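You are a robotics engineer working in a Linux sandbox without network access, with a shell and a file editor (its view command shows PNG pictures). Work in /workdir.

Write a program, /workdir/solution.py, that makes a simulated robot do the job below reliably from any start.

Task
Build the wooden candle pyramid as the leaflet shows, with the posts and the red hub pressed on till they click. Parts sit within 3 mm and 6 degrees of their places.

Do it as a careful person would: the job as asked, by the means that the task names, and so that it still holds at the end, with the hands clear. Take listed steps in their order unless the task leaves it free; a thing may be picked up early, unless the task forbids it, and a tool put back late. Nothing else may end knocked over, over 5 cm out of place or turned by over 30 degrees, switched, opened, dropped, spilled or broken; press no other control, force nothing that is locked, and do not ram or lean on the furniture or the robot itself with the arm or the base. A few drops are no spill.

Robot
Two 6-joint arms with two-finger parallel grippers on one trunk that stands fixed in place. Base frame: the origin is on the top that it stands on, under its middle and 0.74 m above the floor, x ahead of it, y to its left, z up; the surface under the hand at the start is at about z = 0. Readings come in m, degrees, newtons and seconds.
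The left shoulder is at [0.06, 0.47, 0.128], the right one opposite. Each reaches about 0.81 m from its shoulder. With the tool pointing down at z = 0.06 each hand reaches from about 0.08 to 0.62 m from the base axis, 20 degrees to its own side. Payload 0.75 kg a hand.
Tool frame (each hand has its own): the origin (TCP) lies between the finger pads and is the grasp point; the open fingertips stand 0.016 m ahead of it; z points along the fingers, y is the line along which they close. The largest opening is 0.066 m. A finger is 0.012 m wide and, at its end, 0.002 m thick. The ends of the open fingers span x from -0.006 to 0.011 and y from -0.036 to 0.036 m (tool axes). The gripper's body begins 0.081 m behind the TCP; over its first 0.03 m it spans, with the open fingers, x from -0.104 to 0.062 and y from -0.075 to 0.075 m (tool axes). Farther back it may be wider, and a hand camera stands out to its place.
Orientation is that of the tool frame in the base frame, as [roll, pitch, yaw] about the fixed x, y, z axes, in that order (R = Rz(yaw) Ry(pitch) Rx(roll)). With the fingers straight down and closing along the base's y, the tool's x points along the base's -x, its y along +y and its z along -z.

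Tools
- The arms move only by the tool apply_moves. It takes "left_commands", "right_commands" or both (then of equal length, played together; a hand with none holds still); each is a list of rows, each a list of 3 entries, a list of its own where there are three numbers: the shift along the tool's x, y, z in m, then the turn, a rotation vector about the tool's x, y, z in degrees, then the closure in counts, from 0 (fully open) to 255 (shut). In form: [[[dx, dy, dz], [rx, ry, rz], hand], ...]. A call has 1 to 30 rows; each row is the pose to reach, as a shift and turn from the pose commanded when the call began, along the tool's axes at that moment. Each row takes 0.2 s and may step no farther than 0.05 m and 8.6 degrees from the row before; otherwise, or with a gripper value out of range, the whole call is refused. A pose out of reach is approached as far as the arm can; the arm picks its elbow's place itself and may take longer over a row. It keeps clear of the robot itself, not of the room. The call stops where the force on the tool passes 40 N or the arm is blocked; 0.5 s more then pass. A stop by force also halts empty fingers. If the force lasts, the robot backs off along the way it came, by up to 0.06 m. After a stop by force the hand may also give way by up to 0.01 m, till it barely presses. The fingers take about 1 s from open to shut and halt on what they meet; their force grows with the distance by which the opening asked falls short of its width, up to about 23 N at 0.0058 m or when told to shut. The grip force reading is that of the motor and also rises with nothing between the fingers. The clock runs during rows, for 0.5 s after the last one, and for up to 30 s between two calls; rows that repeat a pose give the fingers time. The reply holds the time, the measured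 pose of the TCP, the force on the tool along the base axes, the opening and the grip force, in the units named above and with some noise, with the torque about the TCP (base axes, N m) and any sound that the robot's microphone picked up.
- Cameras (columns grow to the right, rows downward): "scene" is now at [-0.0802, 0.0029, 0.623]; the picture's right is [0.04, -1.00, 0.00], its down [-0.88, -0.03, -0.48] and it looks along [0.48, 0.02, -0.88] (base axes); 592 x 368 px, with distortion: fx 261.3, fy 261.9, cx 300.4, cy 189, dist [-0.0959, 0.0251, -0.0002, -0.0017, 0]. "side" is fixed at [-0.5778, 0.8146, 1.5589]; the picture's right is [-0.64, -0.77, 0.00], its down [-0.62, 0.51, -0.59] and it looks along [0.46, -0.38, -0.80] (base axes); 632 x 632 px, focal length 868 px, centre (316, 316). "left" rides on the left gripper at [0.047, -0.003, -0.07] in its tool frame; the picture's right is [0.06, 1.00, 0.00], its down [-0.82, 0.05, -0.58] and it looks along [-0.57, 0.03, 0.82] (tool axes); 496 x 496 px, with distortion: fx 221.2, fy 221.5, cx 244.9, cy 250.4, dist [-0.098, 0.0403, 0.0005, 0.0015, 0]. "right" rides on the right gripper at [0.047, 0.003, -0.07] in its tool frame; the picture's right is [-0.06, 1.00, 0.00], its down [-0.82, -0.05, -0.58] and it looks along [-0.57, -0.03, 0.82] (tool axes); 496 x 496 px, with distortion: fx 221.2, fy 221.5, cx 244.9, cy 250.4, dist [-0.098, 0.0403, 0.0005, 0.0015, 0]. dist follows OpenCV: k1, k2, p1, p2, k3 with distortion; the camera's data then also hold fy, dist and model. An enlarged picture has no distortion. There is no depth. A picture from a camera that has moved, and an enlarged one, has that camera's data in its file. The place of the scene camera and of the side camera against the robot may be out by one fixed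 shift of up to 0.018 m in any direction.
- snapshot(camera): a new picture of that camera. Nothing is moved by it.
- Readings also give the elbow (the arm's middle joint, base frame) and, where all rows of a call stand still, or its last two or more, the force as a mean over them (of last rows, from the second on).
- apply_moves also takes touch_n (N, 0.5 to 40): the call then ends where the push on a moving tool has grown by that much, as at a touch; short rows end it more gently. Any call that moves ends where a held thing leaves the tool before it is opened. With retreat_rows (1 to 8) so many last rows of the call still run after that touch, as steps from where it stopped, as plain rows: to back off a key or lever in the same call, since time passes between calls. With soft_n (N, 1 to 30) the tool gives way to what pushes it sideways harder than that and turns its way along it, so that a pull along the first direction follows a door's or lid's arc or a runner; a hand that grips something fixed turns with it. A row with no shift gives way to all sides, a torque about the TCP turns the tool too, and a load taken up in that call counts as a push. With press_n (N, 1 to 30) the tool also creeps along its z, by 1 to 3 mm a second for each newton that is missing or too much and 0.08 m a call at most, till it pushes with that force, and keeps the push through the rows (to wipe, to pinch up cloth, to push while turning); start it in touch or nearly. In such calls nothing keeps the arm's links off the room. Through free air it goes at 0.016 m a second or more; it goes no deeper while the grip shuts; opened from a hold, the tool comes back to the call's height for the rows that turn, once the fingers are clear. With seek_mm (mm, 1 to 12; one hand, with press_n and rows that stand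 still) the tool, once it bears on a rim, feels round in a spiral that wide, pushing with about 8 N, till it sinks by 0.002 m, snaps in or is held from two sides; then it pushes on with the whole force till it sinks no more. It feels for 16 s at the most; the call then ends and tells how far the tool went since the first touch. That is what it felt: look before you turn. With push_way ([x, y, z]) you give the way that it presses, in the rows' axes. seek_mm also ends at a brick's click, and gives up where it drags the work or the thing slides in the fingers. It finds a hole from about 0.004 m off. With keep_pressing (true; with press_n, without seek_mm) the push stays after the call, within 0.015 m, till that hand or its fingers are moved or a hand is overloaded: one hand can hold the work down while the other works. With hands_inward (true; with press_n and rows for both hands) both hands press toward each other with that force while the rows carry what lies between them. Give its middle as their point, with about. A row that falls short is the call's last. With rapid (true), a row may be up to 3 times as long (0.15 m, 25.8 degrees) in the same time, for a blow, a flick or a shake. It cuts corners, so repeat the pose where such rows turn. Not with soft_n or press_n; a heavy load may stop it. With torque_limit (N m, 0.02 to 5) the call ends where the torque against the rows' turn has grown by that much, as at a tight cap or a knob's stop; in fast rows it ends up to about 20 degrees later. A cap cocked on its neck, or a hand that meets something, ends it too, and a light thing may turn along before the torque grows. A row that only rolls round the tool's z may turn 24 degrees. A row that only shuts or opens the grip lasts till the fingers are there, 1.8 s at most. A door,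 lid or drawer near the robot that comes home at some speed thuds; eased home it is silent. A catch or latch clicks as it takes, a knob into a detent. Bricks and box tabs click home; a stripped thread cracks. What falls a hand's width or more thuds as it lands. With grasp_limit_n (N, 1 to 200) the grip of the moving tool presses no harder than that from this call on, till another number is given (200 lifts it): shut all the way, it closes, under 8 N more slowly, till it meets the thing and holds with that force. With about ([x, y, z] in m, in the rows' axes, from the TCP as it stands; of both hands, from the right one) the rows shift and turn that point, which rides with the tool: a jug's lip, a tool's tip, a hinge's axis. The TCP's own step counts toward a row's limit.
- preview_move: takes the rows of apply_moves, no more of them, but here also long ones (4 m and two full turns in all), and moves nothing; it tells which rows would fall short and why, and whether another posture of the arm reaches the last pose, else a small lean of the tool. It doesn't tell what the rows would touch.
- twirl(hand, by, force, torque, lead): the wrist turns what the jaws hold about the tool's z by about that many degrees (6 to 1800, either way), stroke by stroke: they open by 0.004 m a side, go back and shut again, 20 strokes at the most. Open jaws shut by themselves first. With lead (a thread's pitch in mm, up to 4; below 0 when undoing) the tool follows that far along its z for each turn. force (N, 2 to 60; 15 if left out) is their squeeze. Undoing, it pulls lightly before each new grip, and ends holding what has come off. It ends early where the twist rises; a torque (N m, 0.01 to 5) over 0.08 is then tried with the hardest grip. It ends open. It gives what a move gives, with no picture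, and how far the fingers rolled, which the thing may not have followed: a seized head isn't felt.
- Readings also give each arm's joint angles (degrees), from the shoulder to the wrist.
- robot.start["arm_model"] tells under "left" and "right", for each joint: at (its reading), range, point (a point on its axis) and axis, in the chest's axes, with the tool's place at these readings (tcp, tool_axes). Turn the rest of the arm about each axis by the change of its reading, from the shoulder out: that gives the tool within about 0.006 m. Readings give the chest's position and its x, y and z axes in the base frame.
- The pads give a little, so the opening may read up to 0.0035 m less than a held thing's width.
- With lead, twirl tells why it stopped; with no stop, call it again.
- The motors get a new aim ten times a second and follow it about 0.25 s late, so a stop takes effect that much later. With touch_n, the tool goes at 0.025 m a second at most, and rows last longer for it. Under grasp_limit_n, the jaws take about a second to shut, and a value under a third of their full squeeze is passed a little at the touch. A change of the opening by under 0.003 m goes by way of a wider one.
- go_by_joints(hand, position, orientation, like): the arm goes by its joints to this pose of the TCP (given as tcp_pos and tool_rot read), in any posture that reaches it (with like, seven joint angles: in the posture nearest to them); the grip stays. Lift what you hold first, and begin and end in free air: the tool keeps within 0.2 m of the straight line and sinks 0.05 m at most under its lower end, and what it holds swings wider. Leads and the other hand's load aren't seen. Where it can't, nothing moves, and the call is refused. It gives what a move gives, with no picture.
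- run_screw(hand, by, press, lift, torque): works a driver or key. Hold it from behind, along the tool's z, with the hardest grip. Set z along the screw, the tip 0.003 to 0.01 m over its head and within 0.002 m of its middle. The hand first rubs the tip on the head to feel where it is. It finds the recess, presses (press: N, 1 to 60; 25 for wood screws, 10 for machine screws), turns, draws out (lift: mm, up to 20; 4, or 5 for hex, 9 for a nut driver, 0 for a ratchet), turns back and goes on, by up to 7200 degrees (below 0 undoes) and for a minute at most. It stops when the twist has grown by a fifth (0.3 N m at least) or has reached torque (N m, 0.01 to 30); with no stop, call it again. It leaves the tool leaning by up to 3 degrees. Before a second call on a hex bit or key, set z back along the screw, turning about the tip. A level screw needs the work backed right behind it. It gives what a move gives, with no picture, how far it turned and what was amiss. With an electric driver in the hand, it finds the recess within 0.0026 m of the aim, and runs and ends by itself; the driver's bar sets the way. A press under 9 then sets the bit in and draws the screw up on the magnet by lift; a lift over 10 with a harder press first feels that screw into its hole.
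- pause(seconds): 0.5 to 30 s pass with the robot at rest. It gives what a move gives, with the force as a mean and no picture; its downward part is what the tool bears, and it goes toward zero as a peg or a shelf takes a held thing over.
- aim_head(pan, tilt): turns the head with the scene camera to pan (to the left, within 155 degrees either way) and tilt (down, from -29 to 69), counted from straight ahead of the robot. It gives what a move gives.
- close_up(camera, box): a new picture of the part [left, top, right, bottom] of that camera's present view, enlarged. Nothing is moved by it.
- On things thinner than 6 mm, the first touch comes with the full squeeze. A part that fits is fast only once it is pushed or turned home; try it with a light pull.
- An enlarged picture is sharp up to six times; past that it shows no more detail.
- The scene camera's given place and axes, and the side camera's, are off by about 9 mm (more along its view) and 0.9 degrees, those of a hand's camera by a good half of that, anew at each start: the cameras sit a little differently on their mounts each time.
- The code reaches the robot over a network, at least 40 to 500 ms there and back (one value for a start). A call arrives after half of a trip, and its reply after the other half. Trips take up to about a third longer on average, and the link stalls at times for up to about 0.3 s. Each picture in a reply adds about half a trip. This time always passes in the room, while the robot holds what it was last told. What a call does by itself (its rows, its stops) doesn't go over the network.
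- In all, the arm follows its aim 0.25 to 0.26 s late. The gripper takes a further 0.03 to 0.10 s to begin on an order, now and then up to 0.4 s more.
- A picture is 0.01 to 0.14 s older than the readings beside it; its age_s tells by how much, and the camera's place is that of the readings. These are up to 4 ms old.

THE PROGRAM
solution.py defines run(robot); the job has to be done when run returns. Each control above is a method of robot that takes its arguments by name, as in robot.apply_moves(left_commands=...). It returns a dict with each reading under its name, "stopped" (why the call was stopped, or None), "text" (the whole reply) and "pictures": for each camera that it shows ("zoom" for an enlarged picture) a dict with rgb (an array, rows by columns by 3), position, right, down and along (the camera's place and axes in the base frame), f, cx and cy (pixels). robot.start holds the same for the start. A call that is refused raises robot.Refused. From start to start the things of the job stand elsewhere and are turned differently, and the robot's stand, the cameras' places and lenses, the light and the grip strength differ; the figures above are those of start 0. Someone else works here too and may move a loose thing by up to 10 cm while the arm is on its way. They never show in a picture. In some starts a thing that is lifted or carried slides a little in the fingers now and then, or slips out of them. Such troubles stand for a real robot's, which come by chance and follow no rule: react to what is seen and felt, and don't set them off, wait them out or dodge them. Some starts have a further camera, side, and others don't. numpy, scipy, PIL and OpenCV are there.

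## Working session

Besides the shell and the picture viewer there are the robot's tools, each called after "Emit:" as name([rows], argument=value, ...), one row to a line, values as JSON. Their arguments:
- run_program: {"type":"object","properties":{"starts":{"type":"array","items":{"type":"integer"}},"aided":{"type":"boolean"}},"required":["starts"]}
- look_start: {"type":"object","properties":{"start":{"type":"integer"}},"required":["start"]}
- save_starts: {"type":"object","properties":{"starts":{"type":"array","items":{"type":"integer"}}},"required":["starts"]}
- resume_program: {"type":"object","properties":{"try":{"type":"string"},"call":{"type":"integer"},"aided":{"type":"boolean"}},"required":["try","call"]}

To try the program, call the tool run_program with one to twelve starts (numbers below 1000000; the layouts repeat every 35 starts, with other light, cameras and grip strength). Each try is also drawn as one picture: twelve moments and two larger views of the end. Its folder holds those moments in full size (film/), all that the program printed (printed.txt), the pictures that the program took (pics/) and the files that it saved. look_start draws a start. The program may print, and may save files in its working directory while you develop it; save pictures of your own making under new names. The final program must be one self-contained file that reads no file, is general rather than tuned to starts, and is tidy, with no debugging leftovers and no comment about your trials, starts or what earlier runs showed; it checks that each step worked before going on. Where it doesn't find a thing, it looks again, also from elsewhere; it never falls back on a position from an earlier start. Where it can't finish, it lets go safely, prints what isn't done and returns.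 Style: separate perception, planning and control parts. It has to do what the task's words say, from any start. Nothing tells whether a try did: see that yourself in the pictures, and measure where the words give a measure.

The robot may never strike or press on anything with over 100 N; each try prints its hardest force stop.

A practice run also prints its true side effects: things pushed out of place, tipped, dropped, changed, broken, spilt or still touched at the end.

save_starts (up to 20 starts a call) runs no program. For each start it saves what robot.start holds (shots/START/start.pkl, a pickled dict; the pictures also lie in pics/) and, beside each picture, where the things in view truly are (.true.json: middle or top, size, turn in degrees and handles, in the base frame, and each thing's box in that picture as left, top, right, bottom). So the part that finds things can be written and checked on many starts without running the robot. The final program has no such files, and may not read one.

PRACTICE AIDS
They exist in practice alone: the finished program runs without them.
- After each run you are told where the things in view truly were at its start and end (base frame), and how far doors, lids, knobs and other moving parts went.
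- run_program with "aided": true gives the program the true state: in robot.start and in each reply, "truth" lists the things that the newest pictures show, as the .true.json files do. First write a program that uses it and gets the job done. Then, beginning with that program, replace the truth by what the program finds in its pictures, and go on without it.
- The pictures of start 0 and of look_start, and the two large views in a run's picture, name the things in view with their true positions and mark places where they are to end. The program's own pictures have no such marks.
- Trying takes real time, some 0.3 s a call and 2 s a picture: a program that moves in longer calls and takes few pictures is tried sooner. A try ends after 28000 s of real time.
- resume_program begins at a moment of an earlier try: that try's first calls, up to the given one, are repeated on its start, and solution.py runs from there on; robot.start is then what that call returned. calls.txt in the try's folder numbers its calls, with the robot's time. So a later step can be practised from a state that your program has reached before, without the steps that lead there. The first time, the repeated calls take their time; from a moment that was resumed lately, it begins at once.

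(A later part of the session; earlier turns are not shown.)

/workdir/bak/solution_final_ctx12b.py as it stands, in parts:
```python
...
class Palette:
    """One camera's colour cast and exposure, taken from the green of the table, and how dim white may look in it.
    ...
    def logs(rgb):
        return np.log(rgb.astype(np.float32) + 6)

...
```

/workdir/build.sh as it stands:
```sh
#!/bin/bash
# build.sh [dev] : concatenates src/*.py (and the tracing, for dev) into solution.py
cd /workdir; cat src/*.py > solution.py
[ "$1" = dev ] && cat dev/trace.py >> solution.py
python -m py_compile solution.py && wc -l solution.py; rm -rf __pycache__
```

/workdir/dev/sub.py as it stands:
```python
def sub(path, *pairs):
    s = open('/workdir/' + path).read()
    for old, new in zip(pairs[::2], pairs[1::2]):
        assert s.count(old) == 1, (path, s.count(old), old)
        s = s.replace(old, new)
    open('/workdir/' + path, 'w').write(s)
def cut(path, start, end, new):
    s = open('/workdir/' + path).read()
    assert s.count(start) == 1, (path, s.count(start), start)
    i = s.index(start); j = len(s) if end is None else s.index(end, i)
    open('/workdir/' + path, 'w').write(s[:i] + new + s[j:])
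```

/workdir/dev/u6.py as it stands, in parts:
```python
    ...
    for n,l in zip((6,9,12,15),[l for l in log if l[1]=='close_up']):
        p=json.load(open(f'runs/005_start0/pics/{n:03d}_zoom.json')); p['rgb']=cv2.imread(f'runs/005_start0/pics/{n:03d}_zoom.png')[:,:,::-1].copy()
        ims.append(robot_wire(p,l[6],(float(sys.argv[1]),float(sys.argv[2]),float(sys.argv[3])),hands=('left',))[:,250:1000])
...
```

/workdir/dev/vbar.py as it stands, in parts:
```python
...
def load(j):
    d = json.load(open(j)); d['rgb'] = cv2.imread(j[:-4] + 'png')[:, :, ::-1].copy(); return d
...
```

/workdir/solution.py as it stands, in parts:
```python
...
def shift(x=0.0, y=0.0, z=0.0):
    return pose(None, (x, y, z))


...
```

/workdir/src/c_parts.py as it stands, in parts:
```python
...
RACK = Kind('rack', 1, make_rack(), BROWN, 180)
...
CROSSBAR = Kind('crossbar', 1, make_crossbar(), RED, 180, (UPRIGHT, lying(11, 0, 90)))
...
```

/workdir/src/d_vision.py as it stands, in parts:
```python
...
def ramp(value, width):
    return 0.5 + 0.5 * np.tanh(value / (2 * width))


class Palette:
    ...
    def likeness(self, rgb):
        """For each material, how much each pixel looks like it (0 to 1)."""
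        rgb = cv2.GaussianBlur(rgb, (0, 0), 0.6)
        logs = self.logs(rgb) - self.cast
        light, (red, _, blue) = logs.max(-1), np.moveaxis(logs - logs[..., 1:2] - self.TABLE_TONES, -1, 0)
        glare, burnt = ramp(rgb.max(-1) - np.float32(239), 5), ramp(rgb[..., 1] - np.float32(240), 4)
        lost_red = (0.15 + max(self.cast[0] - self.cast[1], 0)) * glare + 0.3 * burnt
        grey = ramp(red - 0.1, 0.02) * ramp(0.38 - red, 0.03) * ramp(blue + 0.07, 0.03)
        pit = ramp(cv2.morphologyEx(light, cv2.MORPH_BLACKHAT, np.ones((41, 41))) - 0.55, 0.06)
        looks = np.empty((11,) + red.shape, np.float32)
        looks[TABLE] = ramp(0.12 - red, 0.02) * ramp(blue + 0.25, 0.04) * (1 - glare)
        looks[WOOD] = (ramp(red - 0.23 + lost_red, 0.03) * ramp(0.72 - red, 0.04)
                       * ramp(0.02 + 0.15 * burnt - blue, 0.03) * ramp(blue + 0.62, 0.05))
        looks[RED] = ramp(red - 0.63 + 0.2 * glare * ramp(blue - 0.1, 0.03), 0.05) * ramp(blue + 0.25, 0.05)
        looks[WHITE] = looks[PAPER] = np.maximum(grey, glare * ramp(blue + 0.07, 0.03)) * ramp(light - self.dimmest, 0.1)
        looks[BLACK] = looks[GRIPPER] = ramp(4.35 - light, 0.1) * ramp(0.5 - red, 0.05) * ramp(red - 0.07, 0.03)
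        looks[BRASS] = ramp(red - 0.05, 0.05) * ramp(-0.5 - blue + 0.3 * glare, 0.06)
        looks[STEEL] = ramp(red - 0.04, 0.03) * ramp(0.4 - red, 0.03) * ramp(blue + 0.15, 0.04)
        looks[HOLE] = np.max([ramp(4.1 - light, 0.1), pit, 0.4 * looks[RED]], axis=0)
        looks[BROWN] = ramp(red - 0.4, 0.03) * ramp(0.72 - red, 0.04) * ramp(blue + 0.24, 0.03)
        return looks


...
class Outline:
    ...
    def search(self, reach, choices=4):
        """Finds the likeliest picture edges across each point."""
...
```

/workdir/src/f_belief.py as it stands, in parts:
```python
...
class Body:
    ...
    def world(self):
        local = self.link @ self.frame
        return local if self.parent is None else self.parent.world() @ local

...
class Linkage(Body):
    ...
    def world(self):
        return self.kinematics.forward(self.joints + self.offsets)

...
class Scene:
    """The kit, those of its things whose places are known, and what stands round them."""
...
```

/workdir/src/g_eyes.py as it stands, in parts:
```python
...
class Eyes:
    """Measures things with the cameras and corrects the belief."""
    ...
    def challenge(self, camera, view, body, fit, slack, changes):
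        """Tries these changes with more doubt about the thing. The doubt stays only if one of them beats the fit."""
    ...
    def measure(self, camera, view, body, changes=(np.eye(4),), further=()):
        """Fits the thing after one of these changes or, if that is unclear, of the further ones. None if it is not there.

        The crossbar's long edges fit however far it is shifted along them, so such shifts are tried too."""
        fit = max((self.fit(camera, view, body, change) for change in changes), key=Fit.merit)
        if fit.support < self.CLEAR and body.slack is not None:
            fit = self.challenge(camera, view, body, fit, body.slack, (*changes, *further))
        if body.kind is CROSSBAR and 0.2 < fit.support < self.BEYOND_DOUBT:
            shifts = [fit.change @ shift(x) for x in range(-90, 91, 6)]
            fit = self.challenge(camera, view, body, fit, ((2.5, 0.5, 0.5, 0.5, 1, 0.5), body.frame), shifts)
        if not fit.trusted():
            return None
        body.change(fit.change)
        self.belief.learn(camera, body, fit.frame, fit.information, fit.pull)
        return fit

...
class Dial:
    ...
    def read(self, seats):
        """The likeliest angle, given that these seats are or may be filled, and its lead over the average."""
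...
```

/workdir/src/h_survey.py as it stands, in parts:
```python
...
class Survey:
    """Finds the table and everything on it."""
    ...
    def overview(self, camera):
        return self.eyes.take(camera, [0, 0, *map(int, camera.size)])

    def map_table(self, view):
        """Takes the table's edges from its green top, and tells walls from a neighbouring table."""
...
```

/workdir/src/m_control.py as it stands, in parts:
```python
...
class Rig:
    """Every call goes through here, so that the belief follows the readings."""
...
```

```bash
cd /workdir && export OMP_NUM_THREADS=1 && python - <<'E'
import sys, numpy as np
sys.dont_write_bytecode=True; sys.path.insert(0,'/workdir/bak')
import solution_final_ctx12b as S
from PIL import Image
p=S.Palette(np.array(Image.open('shots/500013/pics/000_right.png').convert('RGB')),3.5)
im=np.array(Image.open('runs/061_start500013/fits/122.jpg').convert('RGB')); print(im.shape)
k=im.shape[0]/496
for name,(x,y) in dict(a=(240,150),b=(190,200),c=(205,280),d=(290,280),e=(220,350),f=(285,350),g=(250,380),h=(235,440),i=(275,445),white=(328,220),wall=(480,385),rack=(168,365),wood=(100,120),wood2=(350,260),vane=(105,380)).items():
    c=im[int(y*k)-1:int(y*k)+2,int(x*k)-1:int(x*k)+2].reshape(-1,3).mean(0); l=p.logs(c)-p.cast; t=l-l[1]-p.TABLE_TONES
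    print(name,c.round(),'red %.2f blue %.2f light %.2f'%(t[0],t[2],l.max()))
E
```

```text
(496, 496, 3)
a [209. 105.  97.] red 0.82 blue 0.13 light 5.08
b [220. 121. 114.] red 0.74 blue 0.15 light 5.13
c [246. 144. 138.] red 0.68 blue 0.16 light 5.24
d [218. 136. 128.] red 0.62 blue 0.15 light 5.12
e [252. 188. 181.] red 0.45 blue 0.17 light 5.26
f [221. 157. 148.] red 0.50 blue 0.15 light 5.14
g [254. 195. 185.] red 0.42 blue 0.16 light 5.27
h [251. 250. 233.] red 0.17 blue 0.13 light 5.27
i [255. 238. 225.] red 0.23 blue 0.15 light 5.27
white [252. 253. 252.] red 0.16 blue 0.20 light 5.28
wall [222. 241. 211.] red 0.09 blue 0.08 light 5.23
rack [218. 183. 151.] red 0.34 blue 0.02 light 5.12
wood [255. 189. 121.] red 0.46 blue -0.22 light 5.27
wood2 [254. 255. 193.] red 0.16 blue -0.07 light 5.29
vane [251. 251. 204.] red 0.17 blue 0.00 light 5.27
```

```bash
cd /workdir && cat dev/fake.py | head -40; grep -n "RACK" src/*.py | cut -c1-170; sed -n '/def settle/,/^    def [a-z_]*(self.*):$/p;/def forget/,/^$/p' src/f_belief.py; ls runs/049_start70012/pics | grep png | sed 's/_zoom.png//' | head -50 | tr '\n' ' '; cat runs/049_start70012/pics/608_zoom.json | tr -d ' \n' | cut -c1-400
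```

```text
"""offline stand-in for the robot: scene close-ups from saved tiles"""
class FakeRobot:
    F=1100
    def __init__(s,i):
        s.d=d=pickle.load(open(f'/workdir/data/{i}.pkl','rb')); s.start={**d['start'],**d['reading'],'pictures':{c:d[c] for c in ('scene','left','right')}}; s.n=0
        s.c=np.array([1700,1100.]); s.big=np.zeros((2200,3400,3),np.uint8)
        for k,t in enumerate([d['full']]+d['tiles']):
            g=s.F/t['f']; M=np.array([[g,0,s.c[0]-g*t['cx']],[0,g,s.c[1]-g*t['cy']]])
            cv2.warpAffine(t['rgb'],M,(3400,2200),s.big,cv2.INTER_CUBIC,cv2.BORDER_TRANSPARENT)
    def close_up(s,camera,box):
        p=s.d['scene']; s.n+=1; K=np.array([[p['f'],0,p['cx']],[0,p['fy'],p['cy']],[0,0,1]])
        if box[2]-box[0]>580: return {'text':'','pictures':{'zoom':s.d['full']}}
        c=cv2.undistortPoints(np.array(box,float).reshape(2,1,2),K,np.array(p['dist']))[:,0]
        f=592/(c[1,0]-c[0,0]); h=int(f*(c[1,1]-c[0,1])); cx,cy=-f*c[0]; g=f/s.F
        src=s.big if g>.8 else cv2.GaussianBlur(s.big,(0,0),.35/g)
        rgb=cv2.warpAffine(src,np.array([[g,0,cx-g*s.c[0]],[0,g,cy-g*s.c[1]]]),(592,h),flags=cv2.INTER_CUBIC)
        return {'text':'','pictures':{'zoom':dict(rgb=rgb,f=f,cx=cx,cy=cy,**{k:p[k] for k in('position','right','down','along')})}}
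src/c_parts.py:10:BLADE_TWIST, RACK_TOP, SHAFT_TOP, VANE_SEAT = 28.6, 20, 152, 17.2
src/c_parts.py:80:    solid = Solid().box((-20, 20), (-150, 150), (0, RACK_TOP), BROWN)
src/c_parts.py:82:        solid.box((-3.5, 3.5), (y - 2.5, y + 2.5), (RACK_TOP - 0.05, RACK_TOP + 0.02), HOLE)
src/c_parts.py:180:RACK = Kind('rack', 1, make_rack(), BROWN, 180)
src/c_parts.py:188:KINDS = (LEAFLET, BASE, RACK, TURNTABLE, CROSSBAR, HUB, VANE, POST, SNOWMAN, CANDLE)
src/c_parts.py:189:STAYERS, RIDERS = (LEAFLET, BASE, RACK), (SNOWMAN, VANE)
src/c_parts.py:190:RACK_SEATS = [shift(y=y) @ spin(yaw) @ lying(RACK_TOP + 1, 4) for y in range(-125, 126, 50) for yaw in (0, 180)]
src/h_survey.py:146:            seats = [rack.world() @ seat for rack in self.scene.all(RACK) for seat in RACK_SEATS if kind is VANE]
src/h_survey.py:178:                  if thing.kind in (BASE, RACK) or thing is self.scene.seats[0].part]
src/h_survey.py:180:        for height in (0, PLATE_TOP, RACK_TOP, WASHER_TOP + DISC_TOP):
    def settle(self, part, doubt):
        """Notes where a part has come to rest: home in a seat, or loose."""
        frame = part.world()
        for seat in self.seats:
            seat.part = None if seat.part is part else seat.part
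        seat = self.seat_of(part)
        if seat:
            seat.part = part.put(seat.parent, inverse(seat.parent.world()) @ frame, doubt)
        elif part.parent is not None:
            part.put(None, frame, doubt)
        part.slack = ((3, 3, 4, 5, 5, 8) if seat else (6, 6, 3, 7, 7, 10), None)
        return seat

    def right_rotor(self):
    def forget(self, thing):
        self.found.discard(thing)
        for seat in self.seats:
            seat.part = None if seat.part is thing else seat.part

000_left.png 000_right.png 000_scene.png 000_side.png 008 009 010 011 012 014 015 016 017 019 020 021 022 023 024 025 026 028 029 030 031 032 033 034 035 036 038 039 042 044 047 050 053 057 059 062 065 068 071 072 076 078 083 086 088 089 {"position":[-0.0828,-0.0001,0.6208],"right":[-0.0011,-1.0,0.0],"down":[-0.8906,0.001,-0.4548],"along":[0.4548,-0.0005,-0.8906],"f":1652.5,"cx":708.4,"cy":471.2,"age_s":0.026}
```

```bash
cd /workdir && R=runs/049_start70012; L=""; for n in 008 009 010 011 012 014 015 016 017 019 020 021 022 023 024 025 607 608 652 653 654 655 656 657; do L="$L $R/pics/${n}_zoom.png"; done; python - $L <<'E'
import sys,cv2,numpy as np
ims=[]
for f in sys.argv[1:]:
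    im=cv2.resize(cv2.imread(f),(250,157),interpolation=cv2.INTER_AREA); cv2.putText(im,f.split('/')[-1][:3],(2,12),0,.45,(0,255,255)); ims.append(im)
cv2.imwrite('/tmp/o.png',np.vstack([np.hstack(ims[i:i+6]) for i in range(0,24,6)]))
E
cat dev/lib.py | head -20; sed -n 1,45p src/m_control.py
```

```text
import glob, pickle, time, sys, os, json
for _f in sorted(glob.glob('/workdir/src/*.py')):
    exec(compile(open(_f).read(), _f, 'exec'))
np.set_printoptions(precision=2, suppress=True, linewidth=200)
def tile(ims, path, size=330, cols=4):
    out=[]
    for im in ims:
        s=size/max(im.shape[:2]); im=cv2.resize(im,None,fx=s,fy=s,interpolation=cv2.INTER_AREA if s<1 else cv2.INTER_CUBIC)
        c=np.zeros((size,size,3),np.uint8); c[:min(size,im.shape[0]),:min(size,im.shape[1])]=im[:size,:size]; out.append(c)
    cols=min(cols,len(out))
    while len(out)%cols: out.append(out[0]*0)
    cv2.imwrite(path,np.vstack([np.hstack(out[i:i+cols]) for i in range(0,len(out),cols)])[:,:,::-1])
def draw(view, bodies, im=None, colour=(0,255,255), others=(), text=None):
    im=view.rgb.copy() if im is None else im
    for solid,frame in bodies:
        o=Outline(view,solid,frame,others,count=600)
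        for p in o.pixels: cv2.circle(im,tuple(np.round(p*16).astype(int)),10,colour,-1,cv2.LINE_AA,4)
    if text: cv2.putText(im,text,(4,18),0,0.6,(255,255,0),2)
    return im
def cam_of(p): 


# ======================================================================================
# Control: the link to the robot, and the hands
# ======================================================================================

class Setback(Exception):
    """A step did not go as planned."""


class Rig:
    """Every call goes through here, so that the belief follows the readings."""

    def __init__(self, robot):
        self.robot, self.belief, self.reading, self.clicks = robot, Belief(), robot.start, 0
        self.hands = {name: Hand(self, name) for name in SIDES}
        picture = robot.start['pictures']['scene']
        mast = Body(self.belief).put(None, np.eye(4), (8, 8, 8, 0.1, 0.1, 0.1))
        self.head = Camera(self.belief, 'scene', picture).put(mast, np.eye(4), (6, 6, 9, 1, 1, 1))
        self.head.link = camera_frame(picture)

    def call(self, name, **arguments):
        try:
            reply = getattr(self.robot, name)(**arguments)
        except self.robot.Refused as refusal:
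            raise Setback(f'{name} was refused: {refusal}') from refusal
        self.clicks += any(sound in reply['text'] for sound in ('heard: snap', 'heard: click'))
        if 'left_tcp_pos' in reply:
            self.reading = reply
            for hand in self.hands.values():
                hand.follow(hand.read_pose())
        return reply


class Hand(Body):
    """One gripper. Poses given to it are true ones; it allows for offsets, sag and friction."""

    FULL_GAP = 66
    WANDER = (0.5, 0.5, 0.5, 0.2, 0.2, 0.2)
    RUN_UP = np.array([0, 0.8, 0.8, 0, 0, 0])

    def __init__(self, rig, name):
        super().__init__(rig.belief)
        self.rig, self.name, self.kinematics = rig, name, Kinematics(SIDES[name])
        self.parking = np.array([-8.0 * SIDES[name], -8, 72, 0, 100, 0])
```

View /tmp/o.png

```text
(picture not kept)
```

```bash
cd /workdir && export OMP_NUM_THREADS=1 && cat > dev/vrack.py <<'E'
exec(open('/workdir/dev/lib.py').read()); exec(open('/workdir/dev/fake.py').read())
R='/workdir/runs/049_start70012/pics/'
def pic(n):
    j=json.load(open(R+n+'.json')); j['rgb']=cv2.imread(R+n+'.png')[:,:,::-1].copy(); return j
class Replay(FakeRobot):
    class Refused(Exception): pass
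    def close_up(s,camera,box): return {'text':'','pictures':{'zoom':pic(next(s.names)+'_zoom')}}
r=Replay(12); r.start['pictures']['scene']=pic('000_scene'); r.names=iter('008 009 010 011 012'.split())
rig=Rig(r); scene=Scene(rig); eyes=Eyes(rig,scene); sv=Survey(rig,scene,eyes)
for h in rig.hands.values(): h.arm.joints=h.parking
m=eyes.measure
def meas(c,v,b,*a):
    p=b.world()[:3,3].copy(); f=m(c,v,b,*a); print(b.kind.name,p,'->',b.world()[:3,3],f and (round(f.support,2),round(f.count))); return f
eyes.measure=meas
sv.map_table(sv.overview(rig.head))
try: sv.search(rig.head,sv.overview(rig.head))
except StopIteration: pass
E
timeout 120 python dev/vrack.py
```

```text
leaflet [597.07 161.31   0.  ] -> [572.7  156.06   0.21] (0.99, 120)
base [211.   -22.76  -0.  ] -> [212.61 -17.05   0.  ] (0.91, 213)
rack [401.11 335.61   0.  ] -> [401.89 345.27  -0.  ] (0.57, 214)
```

```bash
cd /workdir && export OMP_NUM_THREADS=1 && python - <<'E'
exec(open('/workdir/dev/sub.py').read())
sub('src/c_parts.py',"RACK_SEATS = [","LENGTHWISE = {CROSSBAR: X, RACK: Y}\nRACK_SEATS = [")
sub('src/g_eyes.py',"The crossbar's long edges fit however far it is shifted along them","A bar's long edges fit however far it is shifted along them",
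"""        if body.kind is CROSSBAR and 0.2 < fit.support < self.BEYOND_DOUBT:
            shifts = [fit.change @ shift(x) for x in range(-90, 91, 6)]
            fit = self.challenge(camera, view, body, fit, ((2.5, 0.5, 0.5, 0.5, 1, 0.5), body.frame), shifts)
""","""        if body.kind in LENGTHWISE and 0.2 < fit.support < self.BEYOND_DOUBT:
            way = LENGTHWISE[body.kind]
            shifts = [fit.change @ shift(*way * step) for step in range(-90, 91, 6)]
            fit = self.challenge(camera, view, body, fit, ((*(0.5 + 2 * way), 0.5, 1, 0.5), body.frame), shifts)
""")
sub('src/d_vision.py',"ramp(red - 0.63 + 0.2 * glare * ramp(blue - 0.1, 0.03), 0.05)","ramp(red - 0.63 + 0.25 * gloss, 0.05)",
"        grey = ramp(red - 0.1","        gloss = ramp(rgb.max(-1) - np.float32(205), 6) * ramp(blue - 0.1, 0.02)\n        grey = ramp(red - 0.1")
E
timeout 120 python dev/vrack.py; ./build.sh; grep -h " rack " runs/04[2378]_*/log.txt runs/061_*/log.txt | grep -o "sup [0-9.]*" | sort | uniq -c | head -14 | tr '\n' ' '; grep -h " leaflet " runs/04[2378]_*/log.txt runs/061_*/log.txt | grep -o "sup [0-9.]*" | sort | uniq -c | head -6 | tr '\n' ' '; python dev/names.py | grep -v "unused local"; awk 'length>130' solution.py | wc -l; cp -r src bak/src_ctx12c; cp solution.py bak/solution_final_ctx12c.py
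```

```text
leaflet [597.07 161.31   0.  ] -> [572.7  156.06   0.21] (0.99, 120)
base [211.   -22.76  -0.  ] -> [212.61 -17.05   0.  ] (0.91, 213)
rack [401.11 335.61   0.  ] -> [398.64 296.38  -0.02] (0.72, 217)
2649 solution.py
      1 sup 0.16       1 sup 0.23       1 sup 0.28       1 sup 0.31       1 sup 0.43       1 sup 0.64       3 sup 0.70       1 sup 0.71       1 sup 0.72       1 sup 0.73       1 sup 0.74       2 sup 0.75       2 sup 0.78       4 sup 0.79       1 sup 0.66       1 sup 0.81       1 sup 0.87       1 sup 0.88       2 sup 0.89       2 sup 0.90 unused globals ['CUP_FLOOR', 'SLOT_RING', 'VANE_SEAT', 'run']
attrs unknown ['Counter', 'Refused', 'as_euler', 'as_matrix', 'as_rotvec', 'at', 'defaultdict', 'equations', 'from_euler', 'from_matrix', 'hand', 'itemgetter', 'neighbors', 'simplices', 'spot', 'start', 'suppress']
never read []
long lines []
0
```

```bash
cd /workdir && for n in CUP_FLOOR SLOT_RING VANE_SEAT; do grep -c $n solution.py; done; cmp solution.py bak/solution_final_ctx12c.py
```

```text
2
2
2
```

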